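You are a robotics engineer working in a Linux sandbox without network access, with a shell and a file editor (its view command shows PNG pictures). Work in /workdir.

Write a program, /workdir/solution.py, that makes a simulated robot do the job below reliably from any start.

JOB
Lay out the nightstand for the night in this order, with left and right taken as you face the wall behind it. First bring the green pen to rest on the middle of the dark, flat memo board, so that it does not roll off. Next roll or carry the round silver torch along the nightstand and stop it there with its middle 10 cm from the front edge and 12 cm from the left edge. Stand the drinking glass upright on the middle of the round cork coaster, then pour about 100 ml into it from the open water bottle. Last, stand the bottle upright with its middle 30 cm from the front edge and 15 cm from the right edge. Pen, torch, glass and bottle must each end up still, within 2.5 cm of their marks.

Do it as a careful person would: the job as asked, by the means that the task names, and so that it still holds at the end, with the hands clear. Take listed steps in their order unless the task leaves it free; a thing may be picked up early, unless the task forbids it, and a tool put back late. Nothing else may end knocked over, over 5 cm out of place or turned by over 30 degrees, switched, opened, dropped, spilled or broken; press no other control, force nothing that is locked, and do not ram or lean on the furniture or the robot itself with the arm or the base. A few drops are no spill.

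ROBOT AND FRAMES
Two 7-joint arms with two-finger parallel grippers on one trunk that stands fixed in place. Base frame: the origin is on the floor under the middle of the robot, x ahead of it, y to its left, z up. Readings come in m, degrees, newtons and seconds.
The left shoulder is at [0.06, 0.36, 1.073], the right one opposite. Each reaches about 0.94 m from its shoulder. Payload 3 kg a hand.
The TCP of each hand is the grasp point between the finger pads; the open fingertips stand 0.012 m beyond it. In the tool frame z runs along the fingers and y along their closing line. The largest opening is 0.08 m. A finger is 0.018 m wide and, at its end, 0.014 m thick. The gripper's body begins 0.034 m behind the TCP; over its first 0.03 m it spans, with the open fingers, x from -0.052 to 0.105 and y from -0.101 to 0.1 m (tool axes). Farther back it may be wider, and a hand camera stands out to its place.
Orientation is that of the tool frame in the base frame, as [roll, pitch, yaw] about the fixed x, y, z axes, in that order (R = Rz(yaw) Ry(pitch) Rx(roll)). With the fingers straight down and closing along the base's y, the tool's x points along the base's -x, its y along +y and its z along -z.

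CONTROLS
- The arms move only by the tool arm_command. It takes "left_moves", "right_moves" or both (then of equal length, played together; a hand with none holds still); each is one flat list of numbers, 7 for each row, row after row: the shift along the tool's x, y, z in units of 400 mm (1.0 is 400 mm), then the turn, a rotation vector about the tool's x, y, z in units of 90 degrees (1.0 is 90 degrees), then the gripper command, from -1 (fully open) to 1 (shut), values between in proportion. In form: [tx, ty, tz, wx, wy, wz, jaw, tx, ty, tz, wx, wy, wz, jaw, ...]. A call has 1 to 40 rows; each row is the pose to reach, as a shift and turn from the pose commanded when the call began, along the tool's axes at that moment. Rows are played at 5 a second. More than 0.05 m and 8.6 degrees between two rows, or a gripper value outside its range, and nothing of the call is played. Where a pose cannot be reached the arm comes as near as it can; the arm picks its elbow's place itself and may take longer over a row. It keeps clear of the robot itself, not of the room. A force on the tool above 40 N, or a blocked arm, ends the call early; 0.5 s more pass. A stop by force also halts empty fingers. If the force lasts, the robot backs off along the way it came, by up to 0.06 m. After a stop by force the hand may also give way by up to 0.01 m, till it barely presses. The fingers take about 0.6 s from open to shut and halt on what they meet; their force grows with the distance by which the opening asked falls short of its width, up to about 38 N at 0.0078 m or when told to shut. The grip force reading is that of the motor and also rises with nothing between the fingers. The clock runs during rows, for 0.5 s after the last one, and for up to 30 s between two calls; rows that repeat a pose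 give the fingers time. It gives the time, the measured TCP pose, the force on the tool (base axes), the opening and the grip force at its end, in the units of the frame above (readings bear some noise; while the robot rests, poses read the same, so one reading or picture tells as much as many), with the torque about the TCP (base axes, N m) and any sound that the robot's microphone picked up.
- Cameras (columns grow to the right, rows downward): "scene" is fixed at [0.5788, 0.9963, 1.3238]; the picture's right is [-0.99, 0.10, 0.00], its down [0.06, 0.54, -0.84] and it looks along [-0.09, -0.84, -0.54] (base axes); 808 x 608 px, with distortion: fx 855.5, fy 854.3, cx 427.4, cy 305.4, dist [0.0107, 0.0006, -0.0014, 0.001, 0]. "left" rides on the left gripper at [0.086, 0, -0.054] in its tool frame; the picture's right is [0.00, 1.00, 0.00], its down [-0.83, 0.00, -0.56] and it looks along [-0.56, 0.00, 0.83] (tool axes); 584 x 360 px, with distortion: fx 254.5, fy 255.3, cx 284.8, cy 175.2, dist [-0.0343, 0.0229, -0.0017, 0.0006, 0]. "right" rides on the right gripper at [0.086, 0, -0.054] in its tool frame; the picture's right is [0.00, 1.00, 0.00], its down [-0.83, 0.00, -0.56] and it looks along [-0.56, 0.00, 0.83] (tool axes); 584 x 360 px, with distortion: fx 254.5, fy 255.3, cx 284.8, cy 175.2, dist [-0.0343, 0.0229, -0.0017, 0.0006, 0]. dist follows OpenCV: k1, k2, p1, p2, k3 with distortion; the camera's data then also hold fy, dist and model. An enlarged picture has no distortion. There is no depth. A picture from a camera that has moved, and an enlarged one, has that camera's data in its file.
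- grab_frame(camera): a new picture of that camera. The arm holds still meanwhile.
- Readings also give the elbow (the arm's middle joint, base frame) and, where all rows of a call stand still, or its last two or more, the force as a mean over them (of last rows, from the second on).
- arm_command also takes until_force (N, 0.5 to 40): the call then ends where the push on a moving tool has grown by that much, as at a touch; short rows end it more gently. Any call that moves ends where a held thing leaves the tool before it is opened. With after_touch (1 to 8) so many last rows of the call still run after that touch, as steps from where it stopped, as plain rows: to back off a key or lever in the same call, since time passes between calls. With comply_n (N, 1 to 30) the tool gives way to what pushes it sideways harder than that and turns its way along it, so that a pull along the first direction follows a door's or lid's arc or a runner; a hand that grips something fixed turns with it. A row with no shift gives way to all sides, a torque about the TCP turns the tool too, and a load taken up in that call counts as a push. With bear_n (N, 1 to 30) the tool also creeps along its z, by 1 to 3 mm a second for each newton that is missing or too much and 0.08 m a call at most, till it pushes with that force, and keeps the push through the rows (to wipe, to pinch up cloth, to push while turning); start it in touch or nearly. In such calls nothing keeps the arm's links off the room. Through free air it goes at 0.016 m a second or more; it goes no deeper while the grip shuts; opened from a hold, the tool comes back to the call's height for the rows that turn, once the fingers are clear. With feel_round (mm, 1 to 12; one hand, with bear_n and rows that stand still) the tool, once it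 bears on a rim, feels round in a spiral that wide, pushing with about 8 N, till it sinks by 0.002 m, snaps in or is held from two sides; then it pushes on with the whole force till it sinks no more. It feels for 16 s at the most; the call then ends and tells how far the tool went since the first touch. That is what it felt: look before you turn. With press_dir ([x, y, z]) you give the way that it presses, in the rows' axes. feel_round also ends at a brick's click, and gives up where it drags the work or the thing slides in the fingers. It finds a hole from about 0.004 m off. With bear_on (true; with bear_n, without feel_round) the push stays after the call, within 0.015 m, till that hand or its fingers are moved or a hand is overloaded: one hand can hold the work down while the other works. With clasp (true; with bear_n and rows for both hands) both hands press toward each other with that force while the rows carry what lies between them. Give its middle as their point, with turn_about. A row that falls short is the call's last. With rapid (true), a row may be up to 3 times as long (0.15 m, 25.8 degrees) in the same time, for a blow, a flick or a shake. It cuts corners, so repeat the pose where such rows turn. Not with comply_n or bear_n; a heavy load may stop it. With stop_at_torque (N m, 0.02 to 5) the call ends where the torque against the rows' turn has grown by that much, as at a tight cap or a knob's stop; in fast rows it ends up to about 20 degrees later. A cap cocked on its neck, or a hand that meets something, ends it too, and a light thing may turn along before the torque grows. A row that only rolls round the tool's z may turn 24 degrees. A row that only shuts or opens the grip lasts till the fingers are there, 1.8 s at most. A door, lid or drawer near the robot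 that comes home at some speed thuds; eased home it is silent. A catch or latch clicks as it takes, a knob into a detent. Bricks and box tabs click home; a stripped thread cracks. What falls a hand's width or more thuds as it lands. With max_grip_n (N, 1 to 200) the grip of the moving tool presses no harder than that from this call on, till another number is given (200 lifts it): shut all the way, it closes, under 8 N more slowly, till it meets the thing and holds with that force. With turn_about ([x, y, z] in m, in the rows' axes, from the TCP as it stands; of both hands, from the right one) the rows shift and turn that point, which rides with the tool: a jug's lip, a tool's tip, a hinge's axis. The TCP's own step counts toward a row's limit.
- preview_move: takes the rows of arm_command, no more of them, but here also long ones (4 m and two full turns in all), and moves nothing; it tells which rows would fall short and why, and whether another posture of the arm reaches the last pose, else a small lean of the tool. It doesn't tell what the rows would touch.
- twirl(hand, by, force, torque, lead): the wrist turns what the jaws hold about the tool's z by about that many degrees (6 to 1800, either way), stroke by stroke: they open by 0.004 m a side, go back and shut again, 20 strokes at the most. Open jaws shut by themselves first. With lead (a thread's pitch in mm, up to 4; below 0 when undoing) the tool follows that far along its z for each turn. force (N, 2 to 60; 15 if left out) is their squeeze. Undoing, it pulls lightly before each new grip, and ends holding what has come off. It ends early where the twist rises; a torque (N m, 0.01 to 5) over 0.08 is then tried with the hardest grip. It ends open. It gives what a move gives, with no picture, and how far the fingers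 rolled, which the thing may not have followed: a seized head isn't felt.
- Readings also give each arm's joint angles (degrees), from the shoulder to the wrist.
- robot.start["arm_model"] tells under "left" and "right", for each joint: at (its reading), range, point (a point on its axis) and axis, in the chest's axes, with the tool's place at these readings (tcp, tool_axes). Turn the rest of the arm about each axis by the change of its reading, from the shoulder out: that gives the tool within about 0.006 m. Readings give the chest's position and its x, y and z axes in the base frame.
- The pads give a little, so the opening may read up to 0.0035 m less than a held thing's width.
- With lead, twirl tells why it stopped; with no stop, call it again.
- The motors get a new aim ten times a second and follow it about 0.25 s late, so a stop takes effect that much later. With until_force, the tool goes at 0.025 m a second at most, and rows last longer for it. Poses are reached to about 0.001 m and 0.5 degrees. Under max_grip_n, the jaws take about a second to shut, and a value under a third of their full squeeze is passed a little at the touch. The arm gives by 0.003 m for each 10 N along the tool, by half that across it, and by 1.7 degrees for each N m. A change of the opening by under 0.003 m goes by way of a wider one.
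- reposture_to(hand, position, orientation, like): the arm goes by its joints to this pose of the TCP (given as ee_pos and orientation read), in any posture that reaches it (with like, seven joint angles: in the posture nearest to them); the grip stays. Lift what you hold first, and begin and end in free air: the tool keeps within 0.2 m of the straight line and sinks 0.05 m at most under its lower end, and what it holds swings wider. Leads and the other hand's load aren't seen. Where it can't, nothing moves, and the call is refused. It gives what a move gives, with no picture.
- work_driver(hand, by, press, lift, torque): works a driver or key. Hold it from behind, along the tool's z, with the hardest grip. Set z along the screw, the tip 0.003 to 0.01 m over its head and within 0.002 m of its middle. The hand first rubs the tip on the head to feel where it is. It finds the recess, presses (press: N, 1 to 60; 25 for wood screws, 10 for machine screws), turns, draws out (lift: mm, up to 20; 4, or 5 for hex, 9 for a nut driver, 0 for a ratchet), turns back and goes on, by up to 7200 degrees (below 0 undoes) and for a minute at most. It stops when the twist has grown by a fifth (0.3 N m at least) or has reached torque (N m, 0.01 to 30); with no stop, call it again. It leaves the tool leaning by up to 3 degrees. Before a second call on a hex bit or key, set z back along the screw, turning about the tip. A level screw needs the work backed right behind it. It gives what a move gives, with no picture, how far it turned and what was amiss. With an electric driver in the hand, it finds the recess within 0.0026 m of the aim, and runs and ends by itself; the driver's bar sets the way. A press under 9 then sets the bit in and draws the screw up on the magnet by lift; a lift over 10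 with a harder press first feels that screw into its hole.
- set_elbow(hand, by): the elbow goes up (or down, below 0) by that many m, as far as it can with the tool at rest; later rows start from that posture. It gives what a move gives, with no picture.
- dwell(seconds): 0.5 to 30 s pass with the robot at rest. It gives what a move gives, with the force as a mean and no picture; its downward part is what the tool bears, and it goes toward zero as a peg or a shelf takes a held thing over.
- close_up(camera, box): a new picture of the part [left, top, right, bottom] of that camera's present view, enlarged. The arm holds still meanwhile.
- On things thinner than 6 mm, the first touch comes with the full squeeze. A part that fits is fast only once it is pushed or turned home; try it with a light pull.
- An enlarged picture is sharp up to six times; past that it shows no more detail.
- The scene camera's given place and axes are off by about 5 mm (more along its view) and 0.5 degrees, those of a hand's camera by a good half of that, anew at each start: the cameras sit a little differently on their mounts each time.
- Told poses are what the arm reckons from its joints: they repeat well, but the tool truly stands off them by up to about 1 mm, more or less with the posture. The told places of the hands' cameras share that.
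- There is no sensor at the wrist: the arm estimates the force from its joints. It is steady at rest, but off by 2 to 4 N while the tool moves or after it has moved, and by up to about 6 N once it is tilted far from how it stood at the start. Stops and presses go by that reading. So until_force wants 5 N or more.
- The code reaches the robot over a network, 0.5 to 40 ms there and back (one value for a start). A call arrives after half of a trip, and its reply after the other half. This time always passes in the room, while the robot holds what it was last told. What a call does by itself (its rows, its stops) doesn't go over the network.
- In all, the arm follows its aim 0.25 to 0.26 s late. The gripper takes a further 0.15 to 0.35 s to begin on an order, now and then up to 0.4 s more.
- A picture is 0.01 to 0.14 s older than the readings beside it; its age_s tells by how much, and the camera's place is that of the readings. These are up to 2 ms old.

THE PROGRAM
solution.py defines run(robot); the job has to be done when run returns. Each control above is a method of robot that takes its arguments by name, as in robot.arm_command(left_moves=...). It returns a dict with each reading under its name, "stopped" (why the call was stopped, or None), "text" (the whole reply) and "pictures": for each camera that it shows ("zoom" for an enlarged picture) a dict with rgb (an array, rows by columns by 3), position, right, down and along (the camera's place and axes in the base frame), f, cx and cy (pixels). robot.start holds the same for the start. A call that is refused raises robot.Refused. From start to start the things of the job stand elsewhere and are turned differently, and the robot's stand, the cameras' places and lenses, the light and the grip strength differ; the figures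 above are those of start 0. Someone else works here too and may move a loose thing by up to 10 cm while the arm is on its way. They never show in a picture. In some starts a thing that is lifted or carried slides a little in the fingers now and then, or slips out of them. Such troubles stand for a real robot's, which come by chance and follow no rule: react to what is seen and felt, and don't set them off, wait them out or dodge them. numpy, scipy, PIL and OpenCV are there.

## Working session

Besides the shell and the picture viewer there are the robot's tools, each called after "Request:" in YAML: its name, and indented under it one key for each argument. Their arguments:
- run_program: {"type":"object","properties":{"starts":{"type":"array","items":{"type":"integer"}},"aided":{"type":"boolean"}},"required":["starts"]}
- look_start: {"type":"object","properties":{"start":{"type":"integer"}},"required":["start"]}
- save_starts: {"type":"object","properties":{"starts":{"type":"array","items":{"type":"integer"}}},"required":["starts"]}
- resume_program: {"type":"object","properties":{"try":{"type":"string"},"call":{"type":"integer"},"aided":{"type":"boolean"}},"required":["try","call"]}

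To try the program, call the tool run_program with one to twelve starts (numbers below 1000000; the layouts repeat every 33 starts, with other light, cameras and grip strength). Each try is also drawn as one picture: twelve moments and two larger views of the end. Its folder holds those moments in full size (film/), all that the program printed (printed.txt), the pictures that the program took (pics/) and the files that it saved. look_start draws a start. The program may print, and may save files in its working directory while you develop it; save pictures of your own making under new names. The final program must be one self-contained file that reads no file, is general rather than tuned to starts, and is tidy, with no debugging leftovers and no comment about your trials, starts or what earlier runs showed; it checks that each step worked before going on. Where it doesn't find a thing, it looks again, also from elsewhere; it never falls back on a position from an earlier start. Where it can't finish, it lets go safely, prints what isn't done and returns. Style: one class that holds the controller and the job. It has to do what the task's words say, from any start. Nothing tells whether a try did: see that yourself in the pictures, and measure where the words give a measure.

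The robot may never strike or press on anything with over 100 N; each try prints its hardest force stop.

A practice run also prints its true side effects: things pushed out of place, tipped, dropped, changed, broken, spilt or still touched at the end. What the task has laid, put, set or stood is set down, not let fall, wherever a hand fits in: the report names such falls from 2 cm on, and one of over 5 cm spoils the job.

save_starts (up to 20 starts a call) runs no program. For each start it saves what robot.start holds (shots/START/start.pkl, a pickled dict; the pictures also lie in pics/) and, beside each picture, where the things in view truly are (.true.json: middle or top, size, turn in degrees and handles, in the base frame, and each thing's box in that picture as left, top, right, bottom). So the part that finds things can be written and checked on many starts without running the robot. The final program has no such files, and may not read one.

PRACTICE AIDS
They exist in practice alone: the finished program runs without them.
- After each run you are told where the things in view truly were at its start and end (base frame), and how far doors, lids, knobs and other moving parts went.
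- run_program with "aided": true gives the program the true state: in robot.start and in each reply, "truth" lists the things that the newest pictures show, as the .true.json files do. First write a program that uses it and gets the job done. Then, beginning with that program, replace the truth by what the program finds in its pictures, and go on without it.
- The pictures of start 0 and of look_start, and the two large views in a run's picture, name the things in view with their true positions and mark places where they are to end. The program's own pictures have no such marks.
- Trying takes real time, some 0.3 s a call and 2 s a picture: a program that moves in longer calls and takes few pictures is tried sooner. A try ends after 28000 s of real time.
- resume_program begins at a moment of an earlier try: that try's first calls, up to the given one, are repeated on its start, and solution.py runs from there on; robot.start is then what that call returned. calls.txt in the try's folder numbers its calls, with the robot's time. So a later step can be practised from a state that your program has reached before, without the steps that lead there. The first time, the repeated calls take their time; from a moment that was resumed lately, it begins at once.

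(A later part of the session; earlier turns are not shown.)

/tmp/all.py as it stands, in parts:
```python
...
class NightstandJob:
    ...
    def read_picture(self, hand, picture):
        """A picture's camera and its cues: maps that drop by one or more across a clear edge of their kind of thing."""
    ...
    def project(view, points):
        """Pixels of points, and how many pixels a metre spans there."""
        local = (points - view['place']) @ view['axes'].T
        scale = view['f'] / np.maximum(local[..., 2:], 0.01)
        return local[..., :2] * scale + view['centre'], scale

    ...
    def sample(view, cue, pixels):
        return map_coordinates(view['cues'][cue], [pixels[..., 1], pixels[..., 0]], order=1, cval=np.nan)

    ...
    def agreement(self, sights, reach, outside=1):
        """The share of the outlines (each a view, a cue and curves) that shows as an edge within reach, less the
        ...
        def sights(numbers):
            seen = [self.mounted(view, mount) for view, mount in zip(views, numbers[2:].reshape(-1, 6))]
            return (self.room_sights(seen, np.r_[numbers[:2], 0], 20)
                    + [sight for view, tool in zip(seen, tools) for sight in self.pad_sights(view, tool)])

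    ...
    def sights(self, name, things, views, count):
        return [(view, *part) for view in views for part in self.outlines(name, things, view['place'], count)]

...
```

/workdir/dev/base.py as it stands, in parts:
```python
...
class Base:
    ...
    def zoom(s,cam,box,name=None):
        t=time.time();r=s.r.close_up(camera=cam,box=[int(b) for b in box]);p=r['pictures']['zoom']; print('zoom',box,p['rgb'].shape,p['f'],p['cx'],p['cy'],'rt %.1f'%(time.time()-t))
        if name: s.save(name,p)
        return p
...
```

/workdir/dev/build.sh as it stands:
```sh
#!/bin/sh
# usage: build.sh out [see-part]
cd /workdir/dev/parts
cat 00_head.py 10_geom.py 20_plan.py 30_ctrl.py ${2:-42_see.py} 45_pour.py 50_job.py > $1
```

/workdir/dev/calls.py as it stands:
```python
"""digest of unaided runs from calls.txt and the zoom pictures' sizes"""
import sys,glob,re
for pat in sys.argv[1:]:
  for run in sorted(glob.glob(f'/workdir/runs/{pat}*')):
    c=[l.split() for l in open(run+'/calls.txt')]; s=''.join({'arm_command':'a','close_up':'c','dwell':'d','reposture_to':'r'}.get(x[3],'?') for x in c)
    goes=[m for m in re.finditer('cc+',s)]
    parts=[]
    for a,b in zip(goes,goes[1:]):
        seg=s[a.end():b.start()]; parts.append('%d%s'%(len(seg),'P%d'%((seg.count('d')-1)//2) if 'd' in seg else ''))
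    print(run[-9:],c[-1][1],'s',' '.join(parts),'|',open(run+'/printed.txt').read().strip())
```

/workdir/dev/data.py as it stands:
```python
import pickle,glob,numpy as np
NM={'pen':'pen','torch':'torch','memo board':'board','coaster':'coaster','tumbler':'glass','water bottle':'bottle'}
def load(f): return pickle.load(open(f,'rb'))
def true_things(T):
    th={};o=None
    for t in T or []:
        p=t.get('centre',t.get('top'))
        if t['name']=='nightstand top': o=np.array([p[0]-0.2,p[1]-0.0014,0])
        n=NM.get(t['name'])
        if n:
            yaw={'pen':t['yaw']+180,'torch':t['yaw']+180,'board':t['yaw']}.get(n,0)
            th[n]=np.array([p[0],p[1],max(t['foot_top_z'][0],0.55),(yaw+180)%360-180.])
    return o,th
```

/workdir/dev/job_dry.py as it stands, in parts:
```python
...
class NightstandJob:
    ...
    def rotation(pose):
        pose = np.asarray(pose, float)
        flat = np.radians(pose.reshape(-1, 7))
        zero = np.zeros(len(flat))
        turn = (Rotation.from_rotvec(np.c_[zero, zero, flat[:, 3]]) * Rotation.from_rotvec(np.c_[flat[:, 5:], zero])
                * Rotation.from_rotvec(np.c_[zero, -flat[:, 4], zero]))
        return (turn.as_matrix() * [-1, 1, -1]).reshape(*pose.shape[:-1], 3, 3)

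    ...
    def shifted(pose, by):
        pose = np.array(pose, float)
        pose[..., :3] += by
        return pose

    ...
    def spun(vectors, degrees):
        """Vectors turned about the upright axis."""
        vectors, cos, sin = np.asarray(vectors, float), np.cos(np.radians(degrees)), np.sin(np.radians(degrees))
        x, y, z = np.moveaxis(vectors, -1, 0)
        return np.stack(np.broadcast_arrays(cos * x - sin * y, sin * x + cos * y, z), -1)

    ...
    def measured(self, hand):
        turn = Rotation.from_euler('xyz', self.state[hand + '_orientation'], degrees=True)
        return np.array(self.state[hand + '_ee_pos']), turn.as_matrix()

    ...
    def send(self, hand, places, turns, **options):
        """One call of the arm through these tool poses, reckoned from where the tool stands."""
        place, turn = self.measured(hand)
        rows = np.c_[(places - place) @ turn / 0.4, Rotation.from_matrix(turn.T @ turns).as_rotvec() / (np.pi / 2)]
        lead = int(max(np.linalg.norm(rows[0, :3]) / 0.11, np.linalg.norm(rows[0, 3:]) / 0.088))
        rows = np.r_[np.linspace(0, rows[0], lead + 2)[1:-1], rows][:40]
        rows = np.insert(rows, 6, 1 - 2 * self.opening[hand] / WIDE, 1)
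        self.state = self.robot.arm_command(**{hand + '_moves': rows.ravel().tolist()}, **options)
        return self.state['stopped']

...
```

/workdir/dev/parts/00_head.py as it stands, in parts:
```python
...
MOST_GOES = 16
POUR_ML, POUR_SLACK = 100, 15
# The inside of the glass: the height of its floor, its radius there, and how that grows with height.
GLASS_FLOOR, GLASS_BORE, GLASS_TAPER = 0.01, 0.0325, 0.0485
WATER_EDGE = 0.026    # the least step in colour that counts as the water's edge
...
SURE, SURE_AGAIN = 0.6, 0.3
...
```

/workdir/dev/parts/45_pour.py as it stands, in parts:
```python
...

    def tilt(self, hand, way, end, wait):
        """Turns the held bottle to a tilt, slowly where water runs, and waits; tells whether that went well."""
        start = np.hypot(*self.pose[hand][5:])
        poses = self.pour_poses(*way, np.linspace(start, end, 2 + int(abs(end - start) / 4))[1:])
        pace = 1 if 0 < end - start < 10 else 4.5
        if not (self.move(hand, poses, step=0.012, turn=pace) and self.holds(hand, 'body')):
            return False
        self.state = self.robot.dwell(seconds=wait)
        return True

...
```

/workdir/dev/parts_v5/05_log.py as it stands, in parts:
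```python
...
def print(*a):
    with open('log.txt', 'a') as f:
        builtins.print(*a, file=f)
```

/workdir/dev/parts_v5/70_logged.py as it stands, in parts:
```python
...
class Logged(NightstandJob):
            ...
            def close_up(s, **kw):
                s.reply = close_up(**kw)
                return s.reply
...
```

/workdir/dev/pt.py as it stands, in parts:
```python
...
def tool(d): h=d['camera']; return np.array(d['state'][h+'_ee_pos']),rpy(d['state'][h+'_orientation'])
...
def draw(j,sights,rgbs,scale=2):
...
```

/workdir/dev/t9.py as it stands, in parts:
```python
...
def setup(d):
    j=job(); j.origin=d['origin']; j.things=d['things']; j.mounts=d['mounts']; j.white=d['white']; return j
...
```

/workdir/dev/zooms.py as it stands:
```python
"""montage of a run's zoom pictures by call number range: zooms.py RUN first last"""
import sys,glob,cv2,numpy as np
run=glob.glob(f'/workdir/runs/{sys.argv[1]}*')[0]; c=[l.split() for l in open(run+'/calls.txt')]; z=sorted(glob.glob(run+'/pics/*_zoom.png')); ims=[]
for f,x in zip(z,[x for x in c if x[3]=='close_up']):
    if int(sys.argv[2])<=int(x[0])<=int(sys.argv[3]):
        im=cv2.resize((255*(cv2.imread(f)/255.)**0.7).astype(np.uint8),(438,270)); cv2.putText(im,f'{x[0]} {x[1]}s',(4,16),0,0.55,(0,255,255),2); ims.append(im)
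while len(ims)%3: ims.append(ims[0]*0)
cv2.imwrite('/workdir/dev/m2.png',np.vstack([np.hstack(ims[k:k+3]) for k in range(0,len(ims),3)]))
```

```bash
cd /workdir; python3 dev/calls.py 025; awk '{printf "%s%s ", $1, substr($4,1,1)}' runs/025_start50012/calls.txt
```

```text
tart49997 226.0 s 2 19 17 20 44P4 | Done; the glass holds about 98 ml.
tart50000 261.8 s 2 19 17 19 20 44P4 | Done; the glass holds about 97 ml.
tart50003 238.1 s 2 20 18 20 51P5 | Done; the glass holds about 100 ml.
tart50006 266.8 s 2 22 17 19 17 44P4 | Done; the glass holds about 100 ml.
tart50009 269.3 s 2 20 18 19 19 45P4 | Done; the glass holds about 100 ml.
tart50012 427.0 s 2 21 15 18 20 19 50P5 55P6 | Done; the glass holds about 99 ml.
tart50015 232.0 s 2 19 17 20 49P4 | Done; the glass holds about 97 ml.
tart50018 251.3 s 2 20 18 9 18 44P4 | Done; the glass holds about 99 ml.
tart50021 256.4 s 2 14 20 18 19 48P4 | Done; the glass holds about 104 ml.
tart50024 249.8 s 2 21 18 10 19 46P4 | Done; the glass holds about 104 ml.
tart50027 250.9 s 2 20 12 19 19 44P4 | Done; the glass holds about 101 ml.
1a 2a 3c 4c 5a 6a 7c 8c 9c 10c 11a 12c 13a 14a 15c 16a 17c 18a 19c 20a 21a 22a 23a 24c 25a 26a 27a 28a 29a 30a 31r 32c 33c 34a 35c 36a 37a 38c 39a 40c 41a 42c 43a 44a 45a 46a 47a 48a 49c 50c 51a 52c 53a 54a 55c 56a 57c 58a 59c 60a 61a 62a 63a 64a 65a 66a 67a 68a 69c 70c 71a 72a 73c 74a 75a 76c 77a 78c 79a 80c 81a 82a 83a 84c 85a 86a 87a 88a 89a 90a 91c 92c 93a 94a 95c 96a 97a 98c 99a 100c 101a 102c 103a 104a 105a 106a 107a 108a 109a 110a 111a 112c 113c 114a 115c 116a 117a 118c 119a 120c 121a 122c 123a 124a 125a 126a 127c 128a 129d 130a 131d 132c 133a 134d 135a 136d 137c 138a 139d 140a 141d 142c 143a 144d 145a 146d 147c 148a 149d 150a 151d 152c 153a 154d 155a 156d 157c 158a 159c 160a 161a 162a 163a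 164c 165c 166a 167a 168c 169a 170a 171c 172a 173c 174a 175c 176a 177a 178a 179a 180c 181a 182d 183a 184d 185c 186a 187d 188a 189d 190c 191a 192d 193a 194d 195c 196a 197d 198a 199d 200c 201a 202d 203a 204d 205c 206a 207d 208a 209d 210c 211a 212d 213c 214a 215a 216a 217a 218a 219a 220a 221c 222c 
```

View /workdir/runs/025_start50012/film.png

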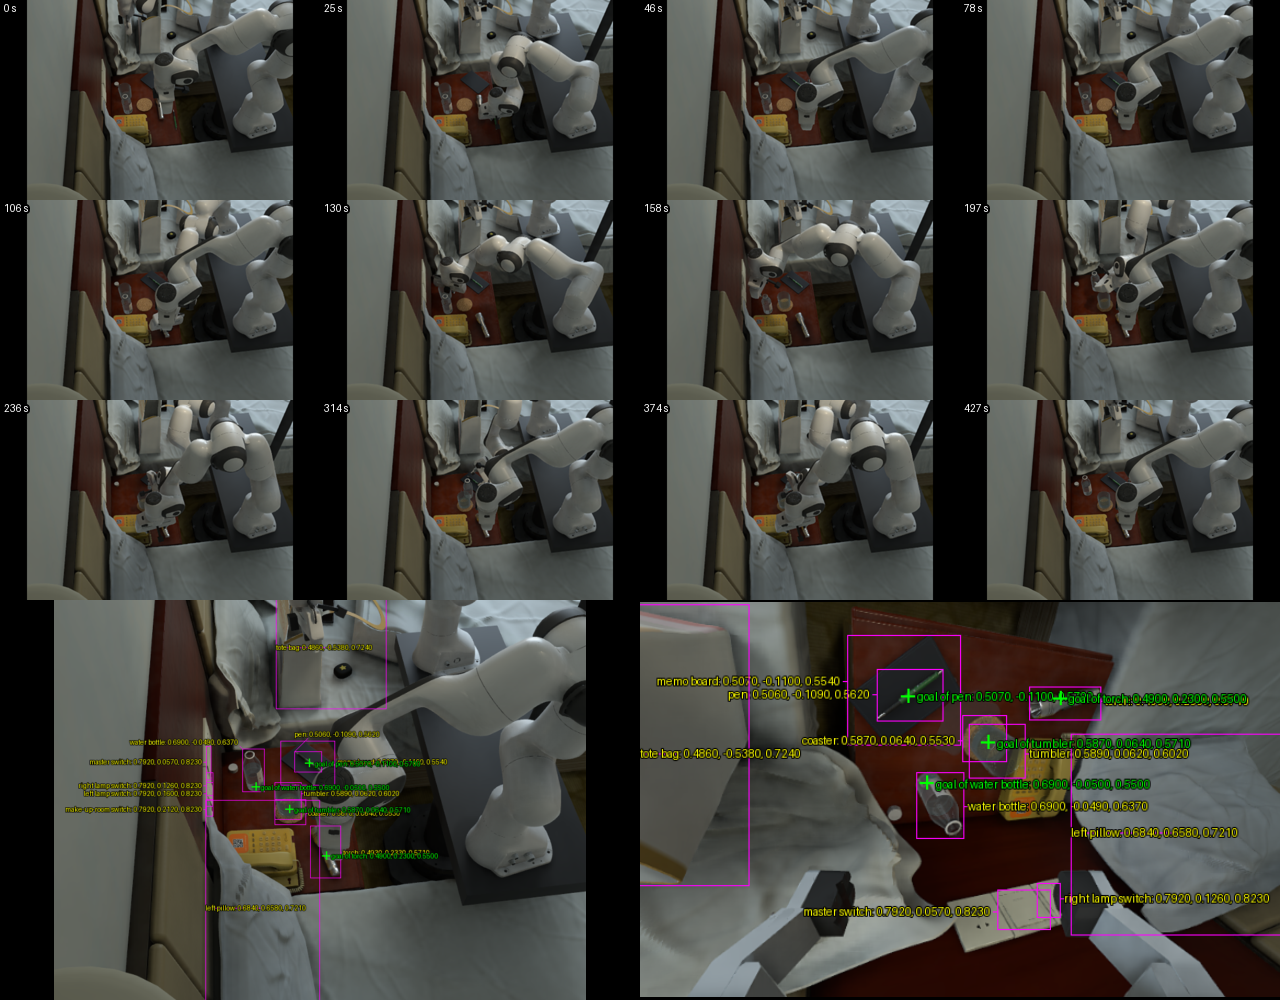

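```bash
cd /workdir; python3 dev/zooms.py 025_start50012 120 168; sed -n 126,166p runs/025_start50012/calls.txt | tr '\n' ';' | sed 's/arm_command/a/g;s/close_up/c/g'
```

```text
126 212.7 s a;127 212.7 s c;128 216.9 s a;129 221.5 s dwell;130 222.5 s a;131 226.0 s dwell;132 226.0 s c;133 227.1 s a;134 231.6 s dwell;135 232.6 s a;136 236.1 s dwell;137 236.1 s c;138 237.2 s a;139 241.7 s dwell;140 242.7 s a;141 246.2 s dwell;142 246.2 s c;143 247.3 s a;144 251.8 s dwell;145 252.7 s a;146 256.2 s dwell;147 256.2 s c;148 259.2 s a;149 263.7 s dwell;150 264.6 s a;151 268.1 s dwell;152 268.2 s c;153 270.3 s a;154 274.8 s dwell;155 275.7 s a;156 279.2 s dwell;157 279.2 s c;158 284.0 s a;159 284.0 s c;160 286.8 s a;161 288.3 s a;162 290.4 s a;163 296.2 s a;164 296.2 s c;165 296.2 s c;166 314.3 s a;
```

View /workdir/dev/m2.png

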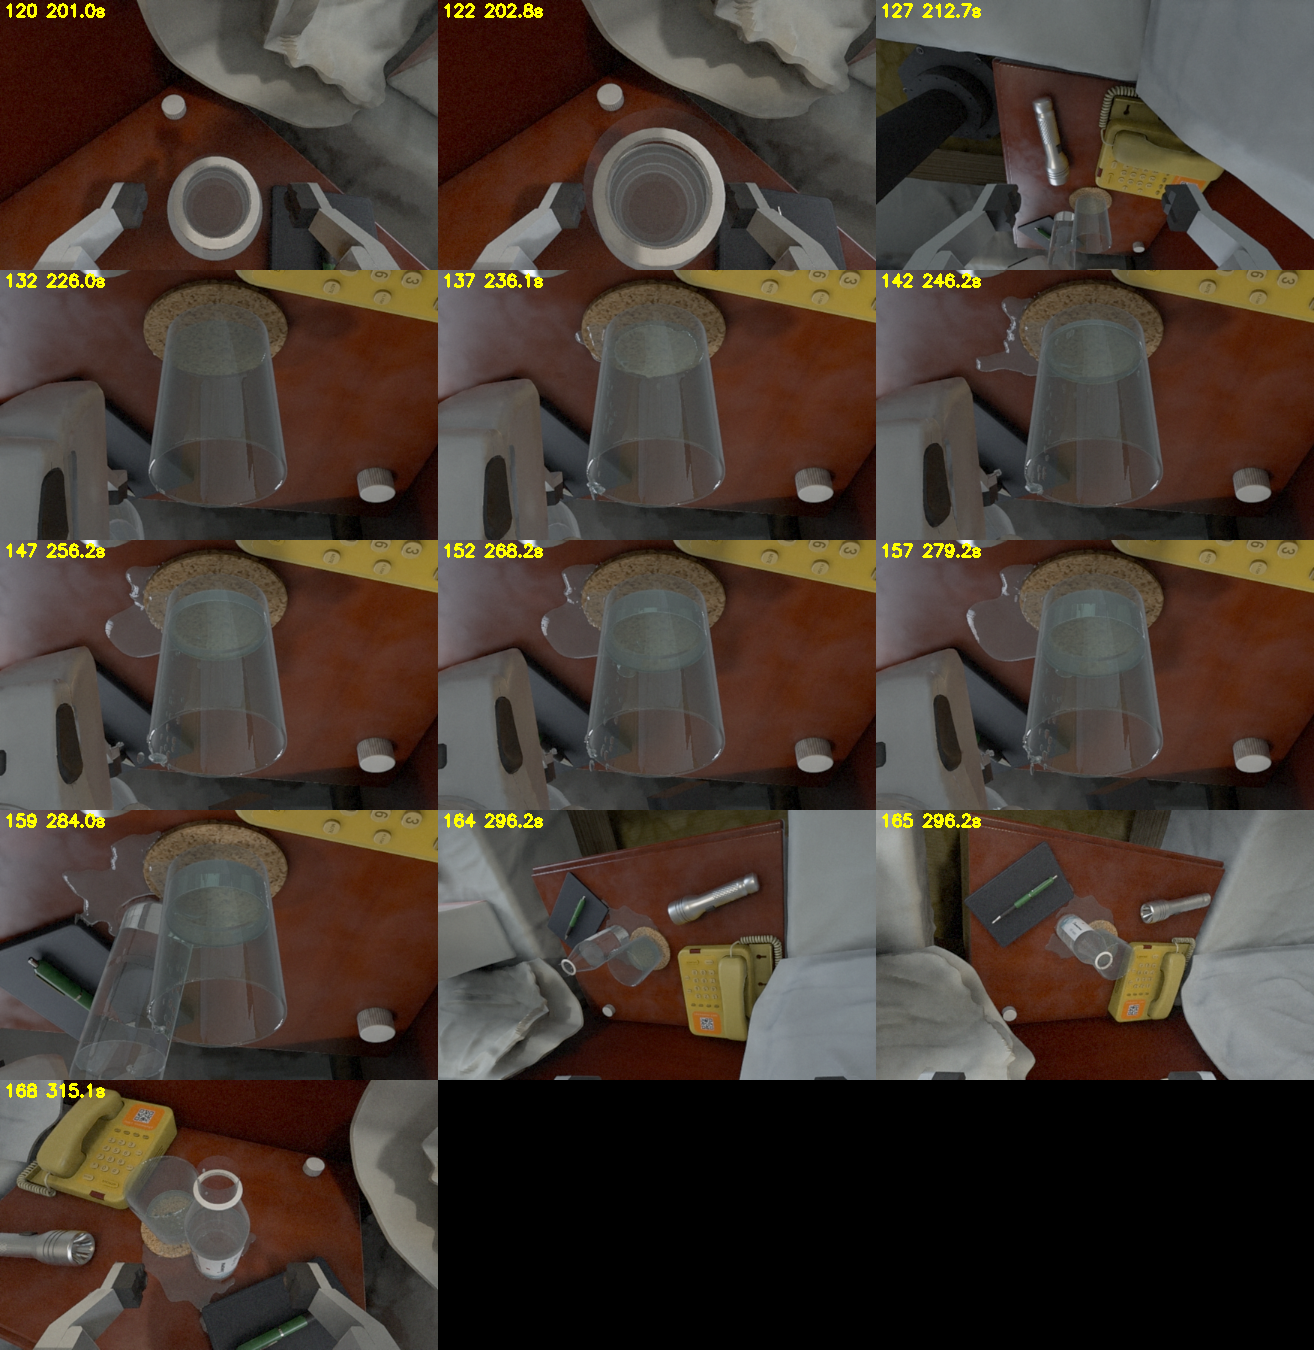

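```bash
cd /workdir; cat > dev/probe.py <<'E'
import numpy as np, pickle
from scipy.spatial.transform import Rotation
def run(robot):
    s=robot.start
    R=Rotation.from_euler('xyz',s['right_orientation'],degrees=True).as_matrix()
    print(s['right_ee_pos'],s['right_orientation'],s['right_gripper_width'],s['right_grasp_force'],s['right_contact_force'],s['right_torque'])
    for cam in ('right','left'):
        r=robot.close_up(camera=cam,box=[0,0,584,360])
        pickle.dump(dict(pic=r['pictures']['zoom'],truth=r.get('truth'),state={k:v for k,v in s.items() if k!='pictures'}),open(cam+'.pkl','wb'))
        for t in r.get('truth') or []:
            if t['name']=='water bottle' and cam=='right': print(t,((np.array(t['centre'])-s['right_ee_pos'])@R*1000).round())
E
cp dev/probe.py solution.py
```

```text
(no output)
```

Request:
resume_program:
  try: "025_start50012"
  call: 126
  aided: true

```text
start 50012: the program ran to its end; ended at 213 s after 2 calls; force stops 0; side effects: water is still touched; picture: runs/026_start50012/film.png
truly, at the start (base frame, m): pen middle [0.413, 0.189, 0.555], turned -90.0 degrees; memo board middle [0.507, -0.11, 0.554], turned 40.0 degrees; torch middle [0.494, 0.104, 0.572], turned -90.0 degrees; nightstand top top [0.59, 0.077, 0.55], turned -90.0 degrees; tumbler middle [0.702, -0.021, 0.596], turned -96.0 degrees; coaster middle [0.59, 0.06, 0.553], turned -90.0 degrees; water bottle middle [0.694, 0.089, 0.637], turned -105.0 degrees; near pillow middle [0.713, -0.493, 0.695]; do-not-disturb switch middle [0.792, 0.246, 0.823], turned to -3.5 degrees (shut -4.0, open 4.0); make-up-room switch middle [0.792, 0.212, 0.823], turned to -3.5 degrees (shut -4.0, open 4.0); tote bag middle [0.486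, -0.538, 0.724]; master switch middle [0.792, 0.057, 0.823], turned to 3.5 degrees (shut -4.0, open 4.0); left lamp switch middle [0.792, 0.16, 0.823], turned to -3.5 degrees (shut -4.0, open 4.0); right lamp switch middle [0.792, 0.126, 0.823], turned to -3.5 degrees (shut -4.0, open 4.0); lid middle [0.76, -0.12, 0.557], turned -90.0 degrees; telephone handset middle [0.681, 0.261, 0.602], turned -90.0 degrees
truly, at the end (base frame, m): pen middle [0.506, -0.109, 0.562], turned -50.0 degrees; memo board middle [0.507, -0.11, 0.554], turned 40.0 degrees; torch middle [0.493, 0.233, 0.571], turned -78.0 degrees; nightstand top top [0.59, 0.077, 0.55], turned -90.0 degrees; tumbler middle [0.589, 0.062, 0.602], turned -74.0 degrees; coaster middle [0.587, 0.064, 0.553], turned -90.0 degrees; water bottle middle [0.537, -0.003, 0.645], turned -70.0 degrees; telephone mute key middle [0.64, 0.158, 0.585], slid to -0.0 (shut 0.0, open 0.002); telephone speaker key middle [0.606, 0.174, 0.581], slid to -0.0 (shut 0.0, open 0.002); telephone key hash middle [0.628, 0.177, 0.583], slid to -0.0 (shut 0.0, open 0.002); telephone flash key middle [0.67, 0.158, 0.588], slid to -0.0 (shut 0.0, open 0.002); handset cord middle [0.611, 0.323, 0.557]; telephone key 9 middle [0.646, 0.177, 0.585], slid to -0.0 (shut 0.0, open 0.002); telephone key 0 middle [0.628, 0.196, 0.583], slid to -0.0 (shut 0.0, open 0.002); telephone key 6 middle [0.663, 0.177, 0.587], slid to -0.0 (shut 0.0, open 0.002); telephone handset middle [0.681, 0.261, 0.602], turned -90.0 degrees
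truly, parts that move: do-not-disturb switch turns from -4 (shut) to 4 (open) degrees: -3.5 at the start, -3.5 to -3.5 on the way, -3.5 at the end; make-up-room switch turns from -4 (shut) to 4 (open) degrees: -3.5 at the start, -3.5 to -3.5 on the way, -3.5 at the end; master switch turns from -4 (shut) to 4 (open) degrees: 3.5 at the start, 3.5 to 3.5 on the way, 3.5 at the end; left lamp switch turns from -4 (shut) to 4 (open) degrees: -3.5 at the start, -3.5 to -3.5 on the way, -3.5 at the end; right lamp switch turns from -4 (shut) to 4 (open) degrees: -3.5 at the start, -3.5 to -3.5 on the way, -3.5 at the end; telephone redial key slides from 0 (shut) to 2 (open) mm: -0 at the start, -0 to -0 on the way, -0 at the end; telephone key star slides from 0 (shut) to 2 (open) mm: -0 at the start, -0 to -0 on the way, -0 at the end; telephone speaker key slides from 0 (shut) to 2 (open) mm: -0 at the start, -0 to -0 on the way, -0 at the end
[0.5335, -0.0021, 0.6817] [-179.6, -57.9, -6.4] 0.0536 34.0 [1.0, 0.8, -5.5] [-0.24, -0.19, 0.12]
{'name': 'water bottle', 'centre': [0.537, -0.003, 0.645], 'size': [0.056, 0.056, 0.175], 'yaw': -70.0, 'tilt': 1, 'foot_top_z': [0.557, 0.733]} [-29.   1.  23.]
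```

Request:
resume_program:
  try: "025_start50012"
  call: 131
  aided: true

```text
start 50012: the program ran to its end; ended at 226 s after 2 calls; force stops 0; side effects: water tipped; water is still touched; picture: runs/027_start50012/film.png
truly, at the start (base frame, m): pen middle [0.413, 0.189, 0.555], turned -90.0 degrees; memo board middle [0.507, -0.11, 0.554], turned 40.0 degrees; torch middle [0.494, 0.104, 0.572], turned -90.0 degrees; nightstand top top [0.59, 0.077, 0.55], turned -90.0 degrees; tumbler middle [0.702, -0.021, 0.596], turned -96.0 degrees; coaster middle [0.59, 0.06, 0.553], turned -90.0 degrees; water bottle middle [0.694, 0.089, 0.637], turned -105.0 degrees; near pillow middle [0.713, -0.493, 0.695]; do-not-disturb switch middle [0.792, 0.246, 0.823], turned to -3.5 degrees (shut -4.0, open 4.0); make-up-room switch middle [0.792, 0.212, 0.823], turned to -3.5 degrees (shut -4.0, open 4.0); tote bag middle [0.486, -0.538, 0.724]; master switch middle [0.792, 0.057, 0.823], turned to 3.5 degrees (shut -4.0, open 4.0); left lamp switch middle [0.792, 0.16, 0.823], turned to -3.5 degrees (shut -4.0, open 4.0); right lamp switch middle [0.792, 0.126, 0.823], turned to -3.5 degrees (shut -4.0, open 4.0); lid middle [0.76, -0.12, 0.557], turned -90.0 degrees; telephone handset middle [0.681, 0.261, 0.602], turned -90.0 degrees
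truly, at the end (base frame, m): pen middle [0.506, -0.109, 0.562], turned -50.0 degrees; memo board middle [0.507, -0.11, 0.554], turned 40.0 degrees; torch middle [0.493, 0.233, 0.571], turned -78.0 degrees; nightstand top top [0.59, 0.077, 0.55], turned -90.0 degrees; tumbler middle [0.589, 0.062, 0.602], turned -74.0 degrees; coaster middle [0.587, 0.064, 0.553], turned -90.0 degrees; water bottle middle [0.52, -0.033, 0.646], turned -47.0 degrees; telephone mute key middle [0.64, 0.158, 0.585], slid to -0.0 (shut 0.0, open 0.002); telephone speaker key middle [0.606, 0.174, 0.581], slid to -0.0 (shut 0.0, open 0.002); telephone key hash middle [0.628, 0.177, 0.583], slid to -0.0 (shut 0.0, open 0.002); telephone flash key middle [0.67, 0.158, 0.588], slid to -0.0 (shut 0.0, open 0.002); telephone key 9 middle [0.646, 0.177, 0.585], slid to -0.0 (shut 0.0, open 0.002); handset cord middle [0.611, 0.323, 0.557]; telephone key 0 middle [0.628, 0.196, 0.583], slid to -0.0 (shut 0.0, open 0.002); telephone key 6 middle [0.663, 0.177, 0.587], slid to -0.0 (shut 0.0, open 0.002); telephone redial key middle [0.606, 0.211, 0.581], slid to -0.0 (shut 0.0, open 0.002)
truly, parts that move: do-not-disturb switch turns from -4 (shut) to 4 (open) degrees: -3.5 at the start, -3.5 to -3.5 on the way, -3.5 at the end; make-up-room switch turns from -4 (shut) to 4 (open) degrees: -3.5 at the start, -3.5 to -3.5 on the way, -3.5 at the end; master switch turns from -4 (shut) to 4 (open) degrees: 3.5 at the start, 3.5 to 3.5 on the way, 3.5 at the end; left lamp switch turns from -4 (shut) to 4 (open) degrees: -3.5 at the start, -3.5 to -3.5 on the way, -3.5 at the end; right lamp switch turns from -4 (shut) to 4 (open) degrees: -3.5 at the start, -3.5 to -3.5 on the way, -3.5 at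 the end; telephone mute key slides from 0 (shut) to 2 (open) mm: -0 at the start, -0 to -0 on the way, -0 at the end; telephone speaker key slides from 0 (shut) to 2 (open) mm: -0 at the start, -0 to -0 on the way, -0 at the end; telephone key hash slides from 0 (shut) to 2 (open) mm: -0 at the start, -0 to -0 on the way, -0 at the end
[0.5347, -0.002, 0.6661] [129.3, -5.8, 25.0] 0.052 29.1 [-1.2, 1.0, -3.8] [0.03, 0.03, 0.38]
{'name': 'water bottle', 'centre': [0.52, -0.033, 0.646], 'size': [0.056, 0.056, 0.175], 'yaw': -47.0, 'tilt': 58, 'foot_top_z': [0.566, 0.726]} [-28.   0.  28.]
```

```bash
cd /workdir; cp dev/final_v3.py solution.py; ls runs/026_start50012 runs/027_start50012; cd dev; cat t9.py | head -40; python3 - <<'E'
import pickle,glob,cv2,numpy as np
ims=[]
for r in ('026','027'):
    for c in ('right','left'):
        d=pickle.load(open(f'/workdir/runs/{r}_start50012/{c}.pkl','rb')); ims.append(d['pic']['rgb'])
fs=[f for f in sorted(glob.glob('/workdir/runs/01[678]*/p*set_down_right.pkl')) if pickle.load(open(f,'rb'))['held'][0]=='bottle']
print(len(fs))
for f in fs[:8:4]: ims.append(pickle.load(open(f,'rb'))['pic']['rgb'])
ims=[cv2.resize((255*(i/255.)**0.7).astype(np.uint8),(584,360)) for i in ims]
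cv2.imwrite('m1.png',np.vstack([np.hstack(ims[k:k+2]) for k in range(0,6,2)])[...,::-1])
E
```

```text
runs/026_start50012:
calls.txt
film
film.png
left.pkl
pics
printed.txt
right.pkl
solution.py

runs/027_start50012:
calls.txt
film
film.png
left.pkl
pics
printed.txt
right.pkl
solution.py
from pt import *
from scipy.ndimage import gaussian_filter1d as gf
def setup(d):
    j=job(); j.origin=d['origin']; j.things=d['things']; j.mounts=d['mounts']; j.white=d['white']; return j
if __name__=='__main__':
  for f in sorted(glob.glob('/workdir/runs/010*/p*water*')):
    d=load(f); j=setup(d); v=view(j,d)
    foot=j.refine('glass',j.things['glass'],[v],0.003)[0][:3]; depths=np.arange(0.0,0.065,0.00025); radii=J.GLASS_BORE+J.GLASS_TAPER*depths
    x,y,_=v['place']-foot; wall=np.c_[radii,0*depths,0.01+depths][:,None]; S=[]
    for side,cue in((0,'near water'),(180,'far water')):
        S.append(j.sample(v,cue,j.project(v,foot+j.spun(wall,np.degrees(np.arctan2(y,x))+side+np.linspace(-50,50,60)))[0]))
    out=f[-28:-15]
    for k,s in((4,4),(6,4),(8,4),(10,6)):
        dr=[np.nan_to_num(a[:-2*k]-a[2*k:]).mean(1) for a in S]; e=gf(dr[0]+np.minimum(*dr),s); V=1e6*np.pi*(radii[k:-k]**3-J.GLASS_BORE**3)/(3*J.GLASS_TAPER)
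        out+=' | %3.0f %2.0f %2.0f'%(V[e.argmax()],e.max()*1000,e[np.abs(V-V[e.argmax()])>22].max()*1000)
    print(out,np.round((foot-true_things(d['truth'])[1]['glass'][:3])*1000))
10
```

View /workdir/dev/m1.png

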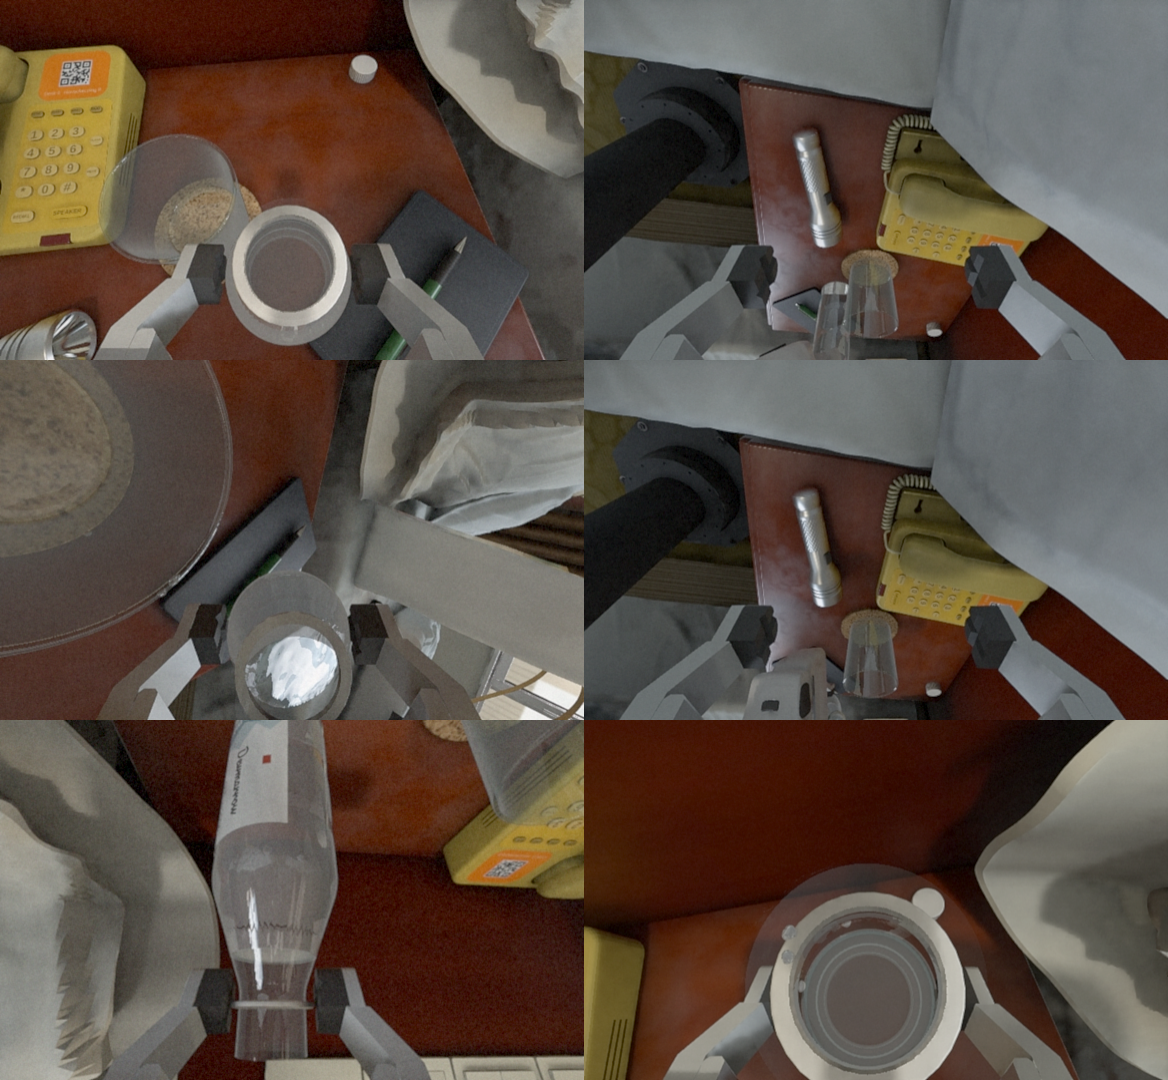

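```bash
cd /workdir; python3 - <<'E'
import glob,re,numpy as np
for run in sorted(glob.glob('runs/0[12]*/log.txt')):
    out=[];cur=None
    for l in open(run):
        w=l.split()
        if w[:1]==['grip']: cur=[w[1],round(float(w[2])*1000,1)]; out.append(cur)
        elif w[:1]==['inhand'] and cur: 
            v=eval(l[l.index('['):l.index(']')+1]); cur.append('%d,%d,%d/%s'%(*v,w[-1]))
        elif w[:1]==['low'] and cur: cur.append('low'+w[2])
        elif w[:1]==['eased'] and cur and w[1][0]!='[': cur.append('e%.1f'%(float(w[1])*1000))
    for c in out:
        if c[0]=='bottle' and c[1]>45:
            v=np.array([eval(x.split('/')[0]) for x in c[2:] if '/' in x])
            if len(v) and (np.ptp(v,axis=0).max()>3 or v[0,0]<-14): print(run[5:-8],*c[1:])
E
cat dev/pt.py
```

```text
012_start134 54.0 -24,0,17/0 -23,0,19/69 -23,-1,19/73 -23,0,20/77 -23,0,19/81 -22,0,19/82 -23,1,18/3 e53.6
012_start135 55.9 -9,0,10/1 -10,0,14/70 -10,0,13/74 -9,0,14/78 -9,0,13/81 -10,0,13/83 -10,-1,14/1 e54.7
016_start170 55.6 -19,0,16/1 -19,0,16/67 -20,1,15/71 -19,0,16/74 -19,0,15/76 -19,0,16/0 e54.8
020_start50016 55.6 -8,0,10/1 -7,0,10/66 -8,0,10/69 -8,0,10/73 -8,0,10/76 -6,0,13/1 -6,0,16/5 low-5 e53.8
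"""offline perception harness"""
import os,sys,time,importlib,subprocess
from data import *; from base import rpy
subprocess.run(['/workdir/dev/build.sh',f'/tmp/job_see{os.getpid()}.py','42_see.py']); sys.path.insert(0,'/tmp')
J=importlib.import_module(f'job_see{os.getpid()}'); os.remove(f'/tmp/job_see{os.getpid()}.py')
np.set_printoptions(precision=1,suppress=True,linewidth=170)
class R0: start=load('/workdir/shots/0/start.pkl')
def job(): return J.NightstandJob(R0)
def tool(d): h=d['camera']; return np.array(d['state'][h+'_ee_pos']),rpy(d['state'][h+'_orientation'])
def undist(d):
    import cv2
    p=d['pic']
    if p.get('dist') is None: return p
    K=np.array([[p['f'],0,p['cx']],[0,p['fy'],p['cy']],[0,0,1]]);K2=K.copy();K2[1,1]=p['f']
    return dict(p,rgb=cv2.undistort(p['rgb'],K,np.array(p['dist']),None,K2),dist=None)
def files(run,pat): return sorted(glob.glob(f'{run}/p*_{pat}*.pkl'))
def view(j,d,mount=True):
    v=j.read_picture(d['camera'],undist(d)); return j.mounted(v,j.mounts[d['camera']]) if mount else v
def calibrated(run):
    j=job(); ds=[load(f) for f in files(run,'first')]
    q=j.calibrate([view(j,d,False) for d in ds],[tool(d) for d in ds]); return j,q,ds
def draw(j,sights,rgbs,scale=2):
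    import cv2
    out={}
    for v,cue,curves in sights:
        k=v['hand']
        if k not in out: out[k]=cv2.resize((255*(rgbs[k]/255.)**0.7).astype(np.uint8),None,fx=scale,fy=scale,interpolation=cv2.INTER_CUBIC)
        for p in j.project(v,curves)[0].reshape(-1,2):
            if np.abs(p).max()<3000: cv2.circle(out[k],tuple(np.round((p+.5)*scale-.5).astype(int).tolist()),1,(0,255,255),-1)
    return list(out.values())
RUNS=sorted(glob.glob('/workdir/runs/008*')+glob.glob('/workdir/runs/009*'))
```

```bash
cd /workdir/dev; python3 - <<'E'
def sub(p,a,b):
    s=open(p).read(); assert s.count(a)==1,(p,a,s.count(a)); open(p,'w').write(s.replace(a,b))
sub('parts/45_pour.py','''    def tilt(self, hand, way, end, wait):
''','''    def has_slid(self, hand):
        """Looks down at the held bottle's collar; if that has slid in the fingers, notes where it now sits."""
        name, grasp = self.held
        view, (place, turn) = self.view(hand), self.measured(hand)
        back = self.rotation(grasp) @ turn.T
        view = dict(view, place=grasp[:3] + back @ (view['place'] - place), axes=view['axes'] @ back.T)
        shifts = self.spun(np.mgrid[-15:16, -5:6, -44:7:2].reshape(3, -1).T / 1000, grasp[3])
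        _, collar = self.sights(name, self.things[name] + np.pad(shifts, ((0, 0), (0, 1))), [view], 16)
        scores = self.agreement([collar], 0.001)
        shift = shifts[scores.argmax()]
        print('  collar', (self.spun(shift, -grasp[3]) * 1000).round().tolist(), 'q %.2f' % scores.max(), 'unmoved %.2f' % scores[np.linalg.norm(shifts, axis=1) < MOST_SLIDE].max(), 'far %.2f' % scores[np.linalg.norm(shifts - shift, axis=1) > MOST_SLIDE].max())  # DEV
        slid = scores.max() > SURE and np.linalg.norm(shift) > MOST_SLIDE
        if slid:
            self.held = name, self.shifted(grasp, -shift)
        return slid

    def tilt(self, hand, way, end, wait):
''')
sub('parts/00_head.py','POUR_ML, POUR_SLACK = 100, 15\n','POUR_ML, POUR_SLACK = 100, 15\nMOST_SLIDE = 0.008    # a bottle that has slid farther in the fingers is gripped anew before it pours\n')
E
cat > t31.py <<'E'
from t16 import *
def test(d,tag):
    j=setup(d); v=view(j,d); j.view=lambda *a:v; j.state=d['state']; j.held=d['held']
    t=[t for t in d['truth'] or [] if t['name']=='water bottle']; p,R=tool(d); tr=''
    if t:
        g=d['held'][1]; mid=np.r_[t[0]['centre'][:2],np.mean(t[0]['foot_top_z'])]
        tr=np.round(j.spun(g[:3]+j.rotation(g)@((mid-p)@R)-j.things['bottle'][:3]-(0,0,0.0875),-g[3])*1000).tolist(),t[0]['tilt']
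    J.print=lambda *a:print(tag,'lean %.0f'%np.hypot(*d['pose']['right'][5:]),*a,'| true',tr); j.has_slid('right')
if __name__=='__main__':
  for pat in sys.argv[1:]:
    for f in sorted(glob.glob(f'/workdir/runs/{pat}*/p*_right.pkl')):
        if not any(k in f for k in('set_down','has_slid','tilt')): continue
        d=load(f)
        if d['held'] and d['held'][0]=='bottle' and d['state']['right_gripper_width']>0.045: test(d,f[14:-10].replace('_start',' '))
E
time python3 t31.py 01 02
```

```text
018 225/p047_set_down lean 0   collar [-3.0, 0.0, -2.0] q 0.68 unmoved 0.68 far 0.53 | true ([-2.0, -0.0, -1.0], 0)
018 233/p045_set_down lean 0   collar [-1.0, -0.0, -2.0] q 0.59 unmoved 0.59 far 0.53 | true ([-2.0, -1.0, -1.0], 1)
018 245/p047_set_down lean 0   collar [-1.0, -0.0, 0.0] q 0.62 unmoved 0.62 far 0.51 | true ([0.0, 0.0, -1.0], 0)
018 255/p040_set_down lean 0   collar [4.0, 2.0, 4.0] q 0.43 unmoved 0.43 far 0.40 | true ([-0.0, -1.0, 0.0], 0)
018 256/p047_set_down lean 0   collar [0.0, 0.0, 0.0] q 0.97 unmoved 0.97 far 0.46 | true ([1.0, 0.0, -0.0], 1)
018 256/p060_set_down lean 0   collar [0.0, 0.0, 0.0] q 0.98 unmoved 0.98 far 0.56 | true ([1.0, 0.0, -1.0], 0)
018 257/p046_set_down lean 0   collar [0.0, 1.0, 4.0] q 0.71 unmoved 0.71 far 0.39 | true ([1.0, -0.0, 1.0], 0)
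018 262/p046_set_down lean 0   collar [2.0, 2.0, 6.0] q 0.72 unmoved 0.72 far 0.38 | true ([-1.0, -0.0, -0.0], 0)
020 50016/p058_set_down lean 0   collar [-14.0, 0.0, -4.0] q 0.96 unmoved 0.59 far 0.59 | true ([-7.0, -0.0, -2.0], 5)
023 50016/p019_set_down lean 0   collar [10.0, -4.0, 2.0] q 0.61 unmoved 0.60 far 0.60 | true ([-1.0, -0.0, -1.0], 0)
real	0m5.508s
user	0m3.996s
sys	0m0.705s
```

```bash
cd /workdir/dev; cat > t32.py <<'E'
from t16 import *
ims=[]
for pat in sys.argv[1:]:
    for f in sorted(glob.glob(f'/workdir/runs/{pat}*_right.pkl')):
        if not any(k in f for k in('set_down','has_slid','tilt')): continue
        d=load(f)
        if d['held'] and d['held'][0]=='bottle' and d['state']['right_gripper_width']>0.045:
            j=setup(d); v=view(j,d); p,R=tool(d); g=d['held'][1]; back=j.rotation(g)@R.T
            v=dict(v,place=g[:3]+back@(v['place']-p),axes=v['axes']@back.T)
            im=draw(j,j.sights('bottle',j.things['bottle'][None],[v],16)[1:],{'right':d['pic']['rgb']},1)[0][90:,140:430].copy()
            cv2.putText(im,'%s %.0f'%(f.split('start')[1][:10],np.hypot(*d['pose']['right'][5:])),(4,14),0,0.45,(255,255,0),1); ims.append(im)
while len(ims)%5: ims.append(ims[0]*0)
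cv2.imwrite('m1.png',np.vstack([np.hstack(ims[k:k+5]) for k in range(0,len(ims),5)])[...,::-1])
E
python3 t32.py '018*/p' '02*/p'
```

```text
(no output)
```

View /workdir/dev/m1.png

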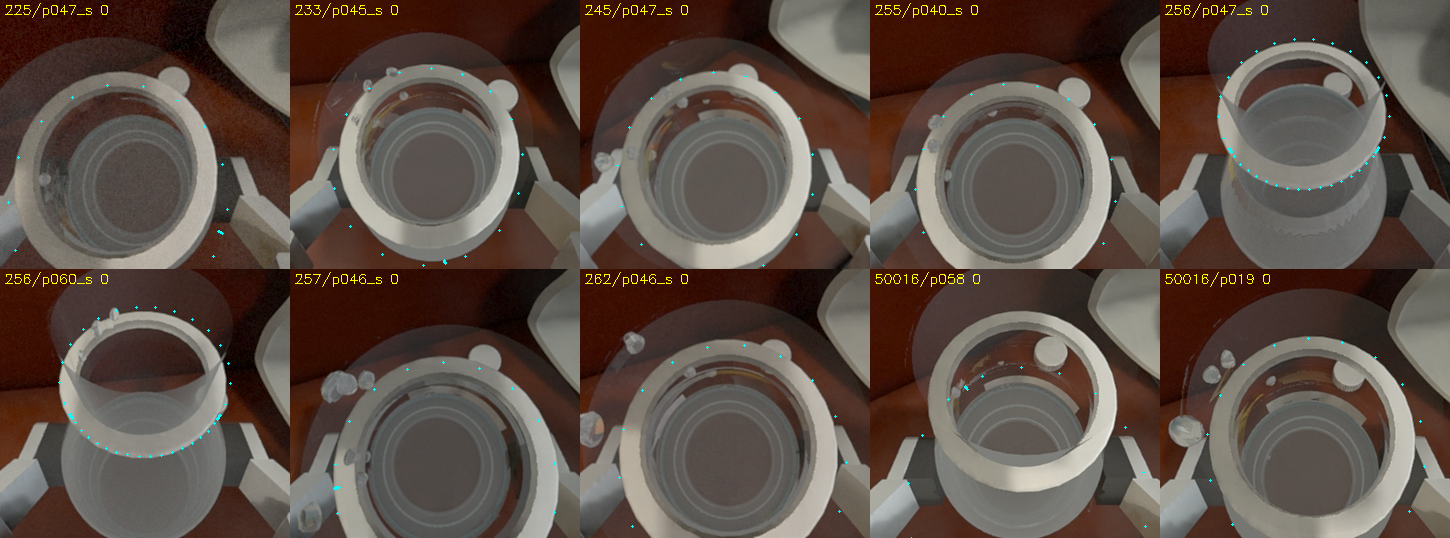

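```bash
cd /workdir/dev; python3 - <<'E'
def sub(p,a,b):
    s=open(p).read(); assert s.count(a)==1,(p,a,s.count(a)); open(p,'w').write(s.replace(a,b))
sub('parts/45_pour.py','''        _, collar = self.sights(name, self.things[name] + np.pad(shifts, ((0, 0), (0, 1))), [view], 16)
        scores = self.agreement([collar], 0.001)
''','''        rings = self.things[name][:3] + self.spun(np.array(COLLAR)[:, None, None], np.arange(0, 360, 10))
        within, on, beside = self.sample(view, 'dark', self.project(view, rings + shifts[:, None])[0])
        scores = np.nan_to_num(np.minimum(within, beside) - on).clip(-1, 1).mean(1)
''')
sub('parts/00_head.py','MOST_SLIDE = 0.008 ','COLLAR = [(radius, 0, 0.1595) for radius in (0.0108, 0.0138, 0.0166)]    # within, on and beside its light ring\nMOST_SLIDE = 0.008 ')
E
cat >> t31.py <<'E'
  d=load(glob.glob('/workdir/runs/023*/p019*')[0])
  for r in ('026','027'):
    e=load(f'/workdir/runs/{r}_start50012/right.pkl'); g=np.array([0.003*np.cos(np.radians(174)),0.003*np.sin(np.radians(174)),0.099+.55,174,-58,0,0])
    j=job(); j.white={}; j.read_picture('right',dict(e['pic'],rgb=cv2.imread(glob.glob('/workdir/runs/025_start50012/pics/*zoom.png')[0].rsplit('/',1)[0]+'/'+sorted(os.listdir('/workdir/runs/025_start50012/pics'))[9])[...,::-1]))
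    test(dict(d,pic=e['pic'],truth=e['truth'],state=e['state'],held=('bottle',g),things={'bottle':np.array([0,0,.55,0])},white=j.white,mounts={'right':np.zeros(6)}),r)
E
time python3 t31.py 01 02
```

```text
018 225/p047_set_down lean 0   collar [-4.0, -1.0, -2.0] q 0.71 unmoved 0.71 far 0.20 | true ([-2.0, -0.0, -1.0], 0)
018 233/p045_set_down lean 0   collar [-1.0, -0.0, 0.0] q 0.89 unmoved 0.89 far 0.05 | true ([-2.0, -1.0, -1.0], 1)
018 245/p047_set_down lean 0   collar [-1.0, -0.0, 0.0] q 0.69 unmoved 0.69 far 0.07 | true ([0.0, 0.0, -1.0], 0)
018 255/p040_set_down lean 0   collar [-1.0, 0.0, -2.0] q 0.71 unmoved 0.71 far 0.25 | true ([-0.0, -1.0, 0.0], 0)
018 256/p047_set_down lean 0   collar [1.0, 0.0, 0.0] q 0.88 unmoved 0.88 far 0.10 | true ([1.0, 0.0, -0.0], 1)
018 256/p060_set_down lean 0   collar [0.0, -1.0, -2.0] q 0.87 unmoved 0.87 far 0.05 | true ([1.0, 0.0, -1.0], 0)
018 257/p046_set_down lean 0   collar [-1.0, 1.0, 2.0] q 0.50 unmoved 0.50 far 0.25 | true ([1.0, -0.0, 1.0], 0)
018 262/p046_set_down lean 0   collar [-2.0, 0.0, 0.0] q 0.64 unmoved 0.64 far 0.24 | true ([-1.0, -0.0, -0.0], 0)
020 50016/p058_set_down lean 0   collar [-14.0, 0.0, -6.0] q 0.87 unmoved 0.04 far 0.16 | true ([-7.0, -0.0, -2.0], 5)
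023 50016/p019_set_down lean 0   collar [-1.0, -0.0, -2.0] q 0.69 unmoved 0.69 far 0.16 | true ([-1.0, -0.0, -1.0], 0)
026 lean 0   collar [-3.0, 2.0, -32.0] q 0.92 unmoved 0.15 far 0.32 | true ([-1.0, 1.0, -25.0], 1)
027 lean 0   collar [3.0, 0.0, 6.0] q 0.06 unmoved 0.06 far 0.06 | true ([-6.0, 0.0, -27.0], 58)
real	0m2.973s
user	0m2.630s
sys	0m0.384s
```

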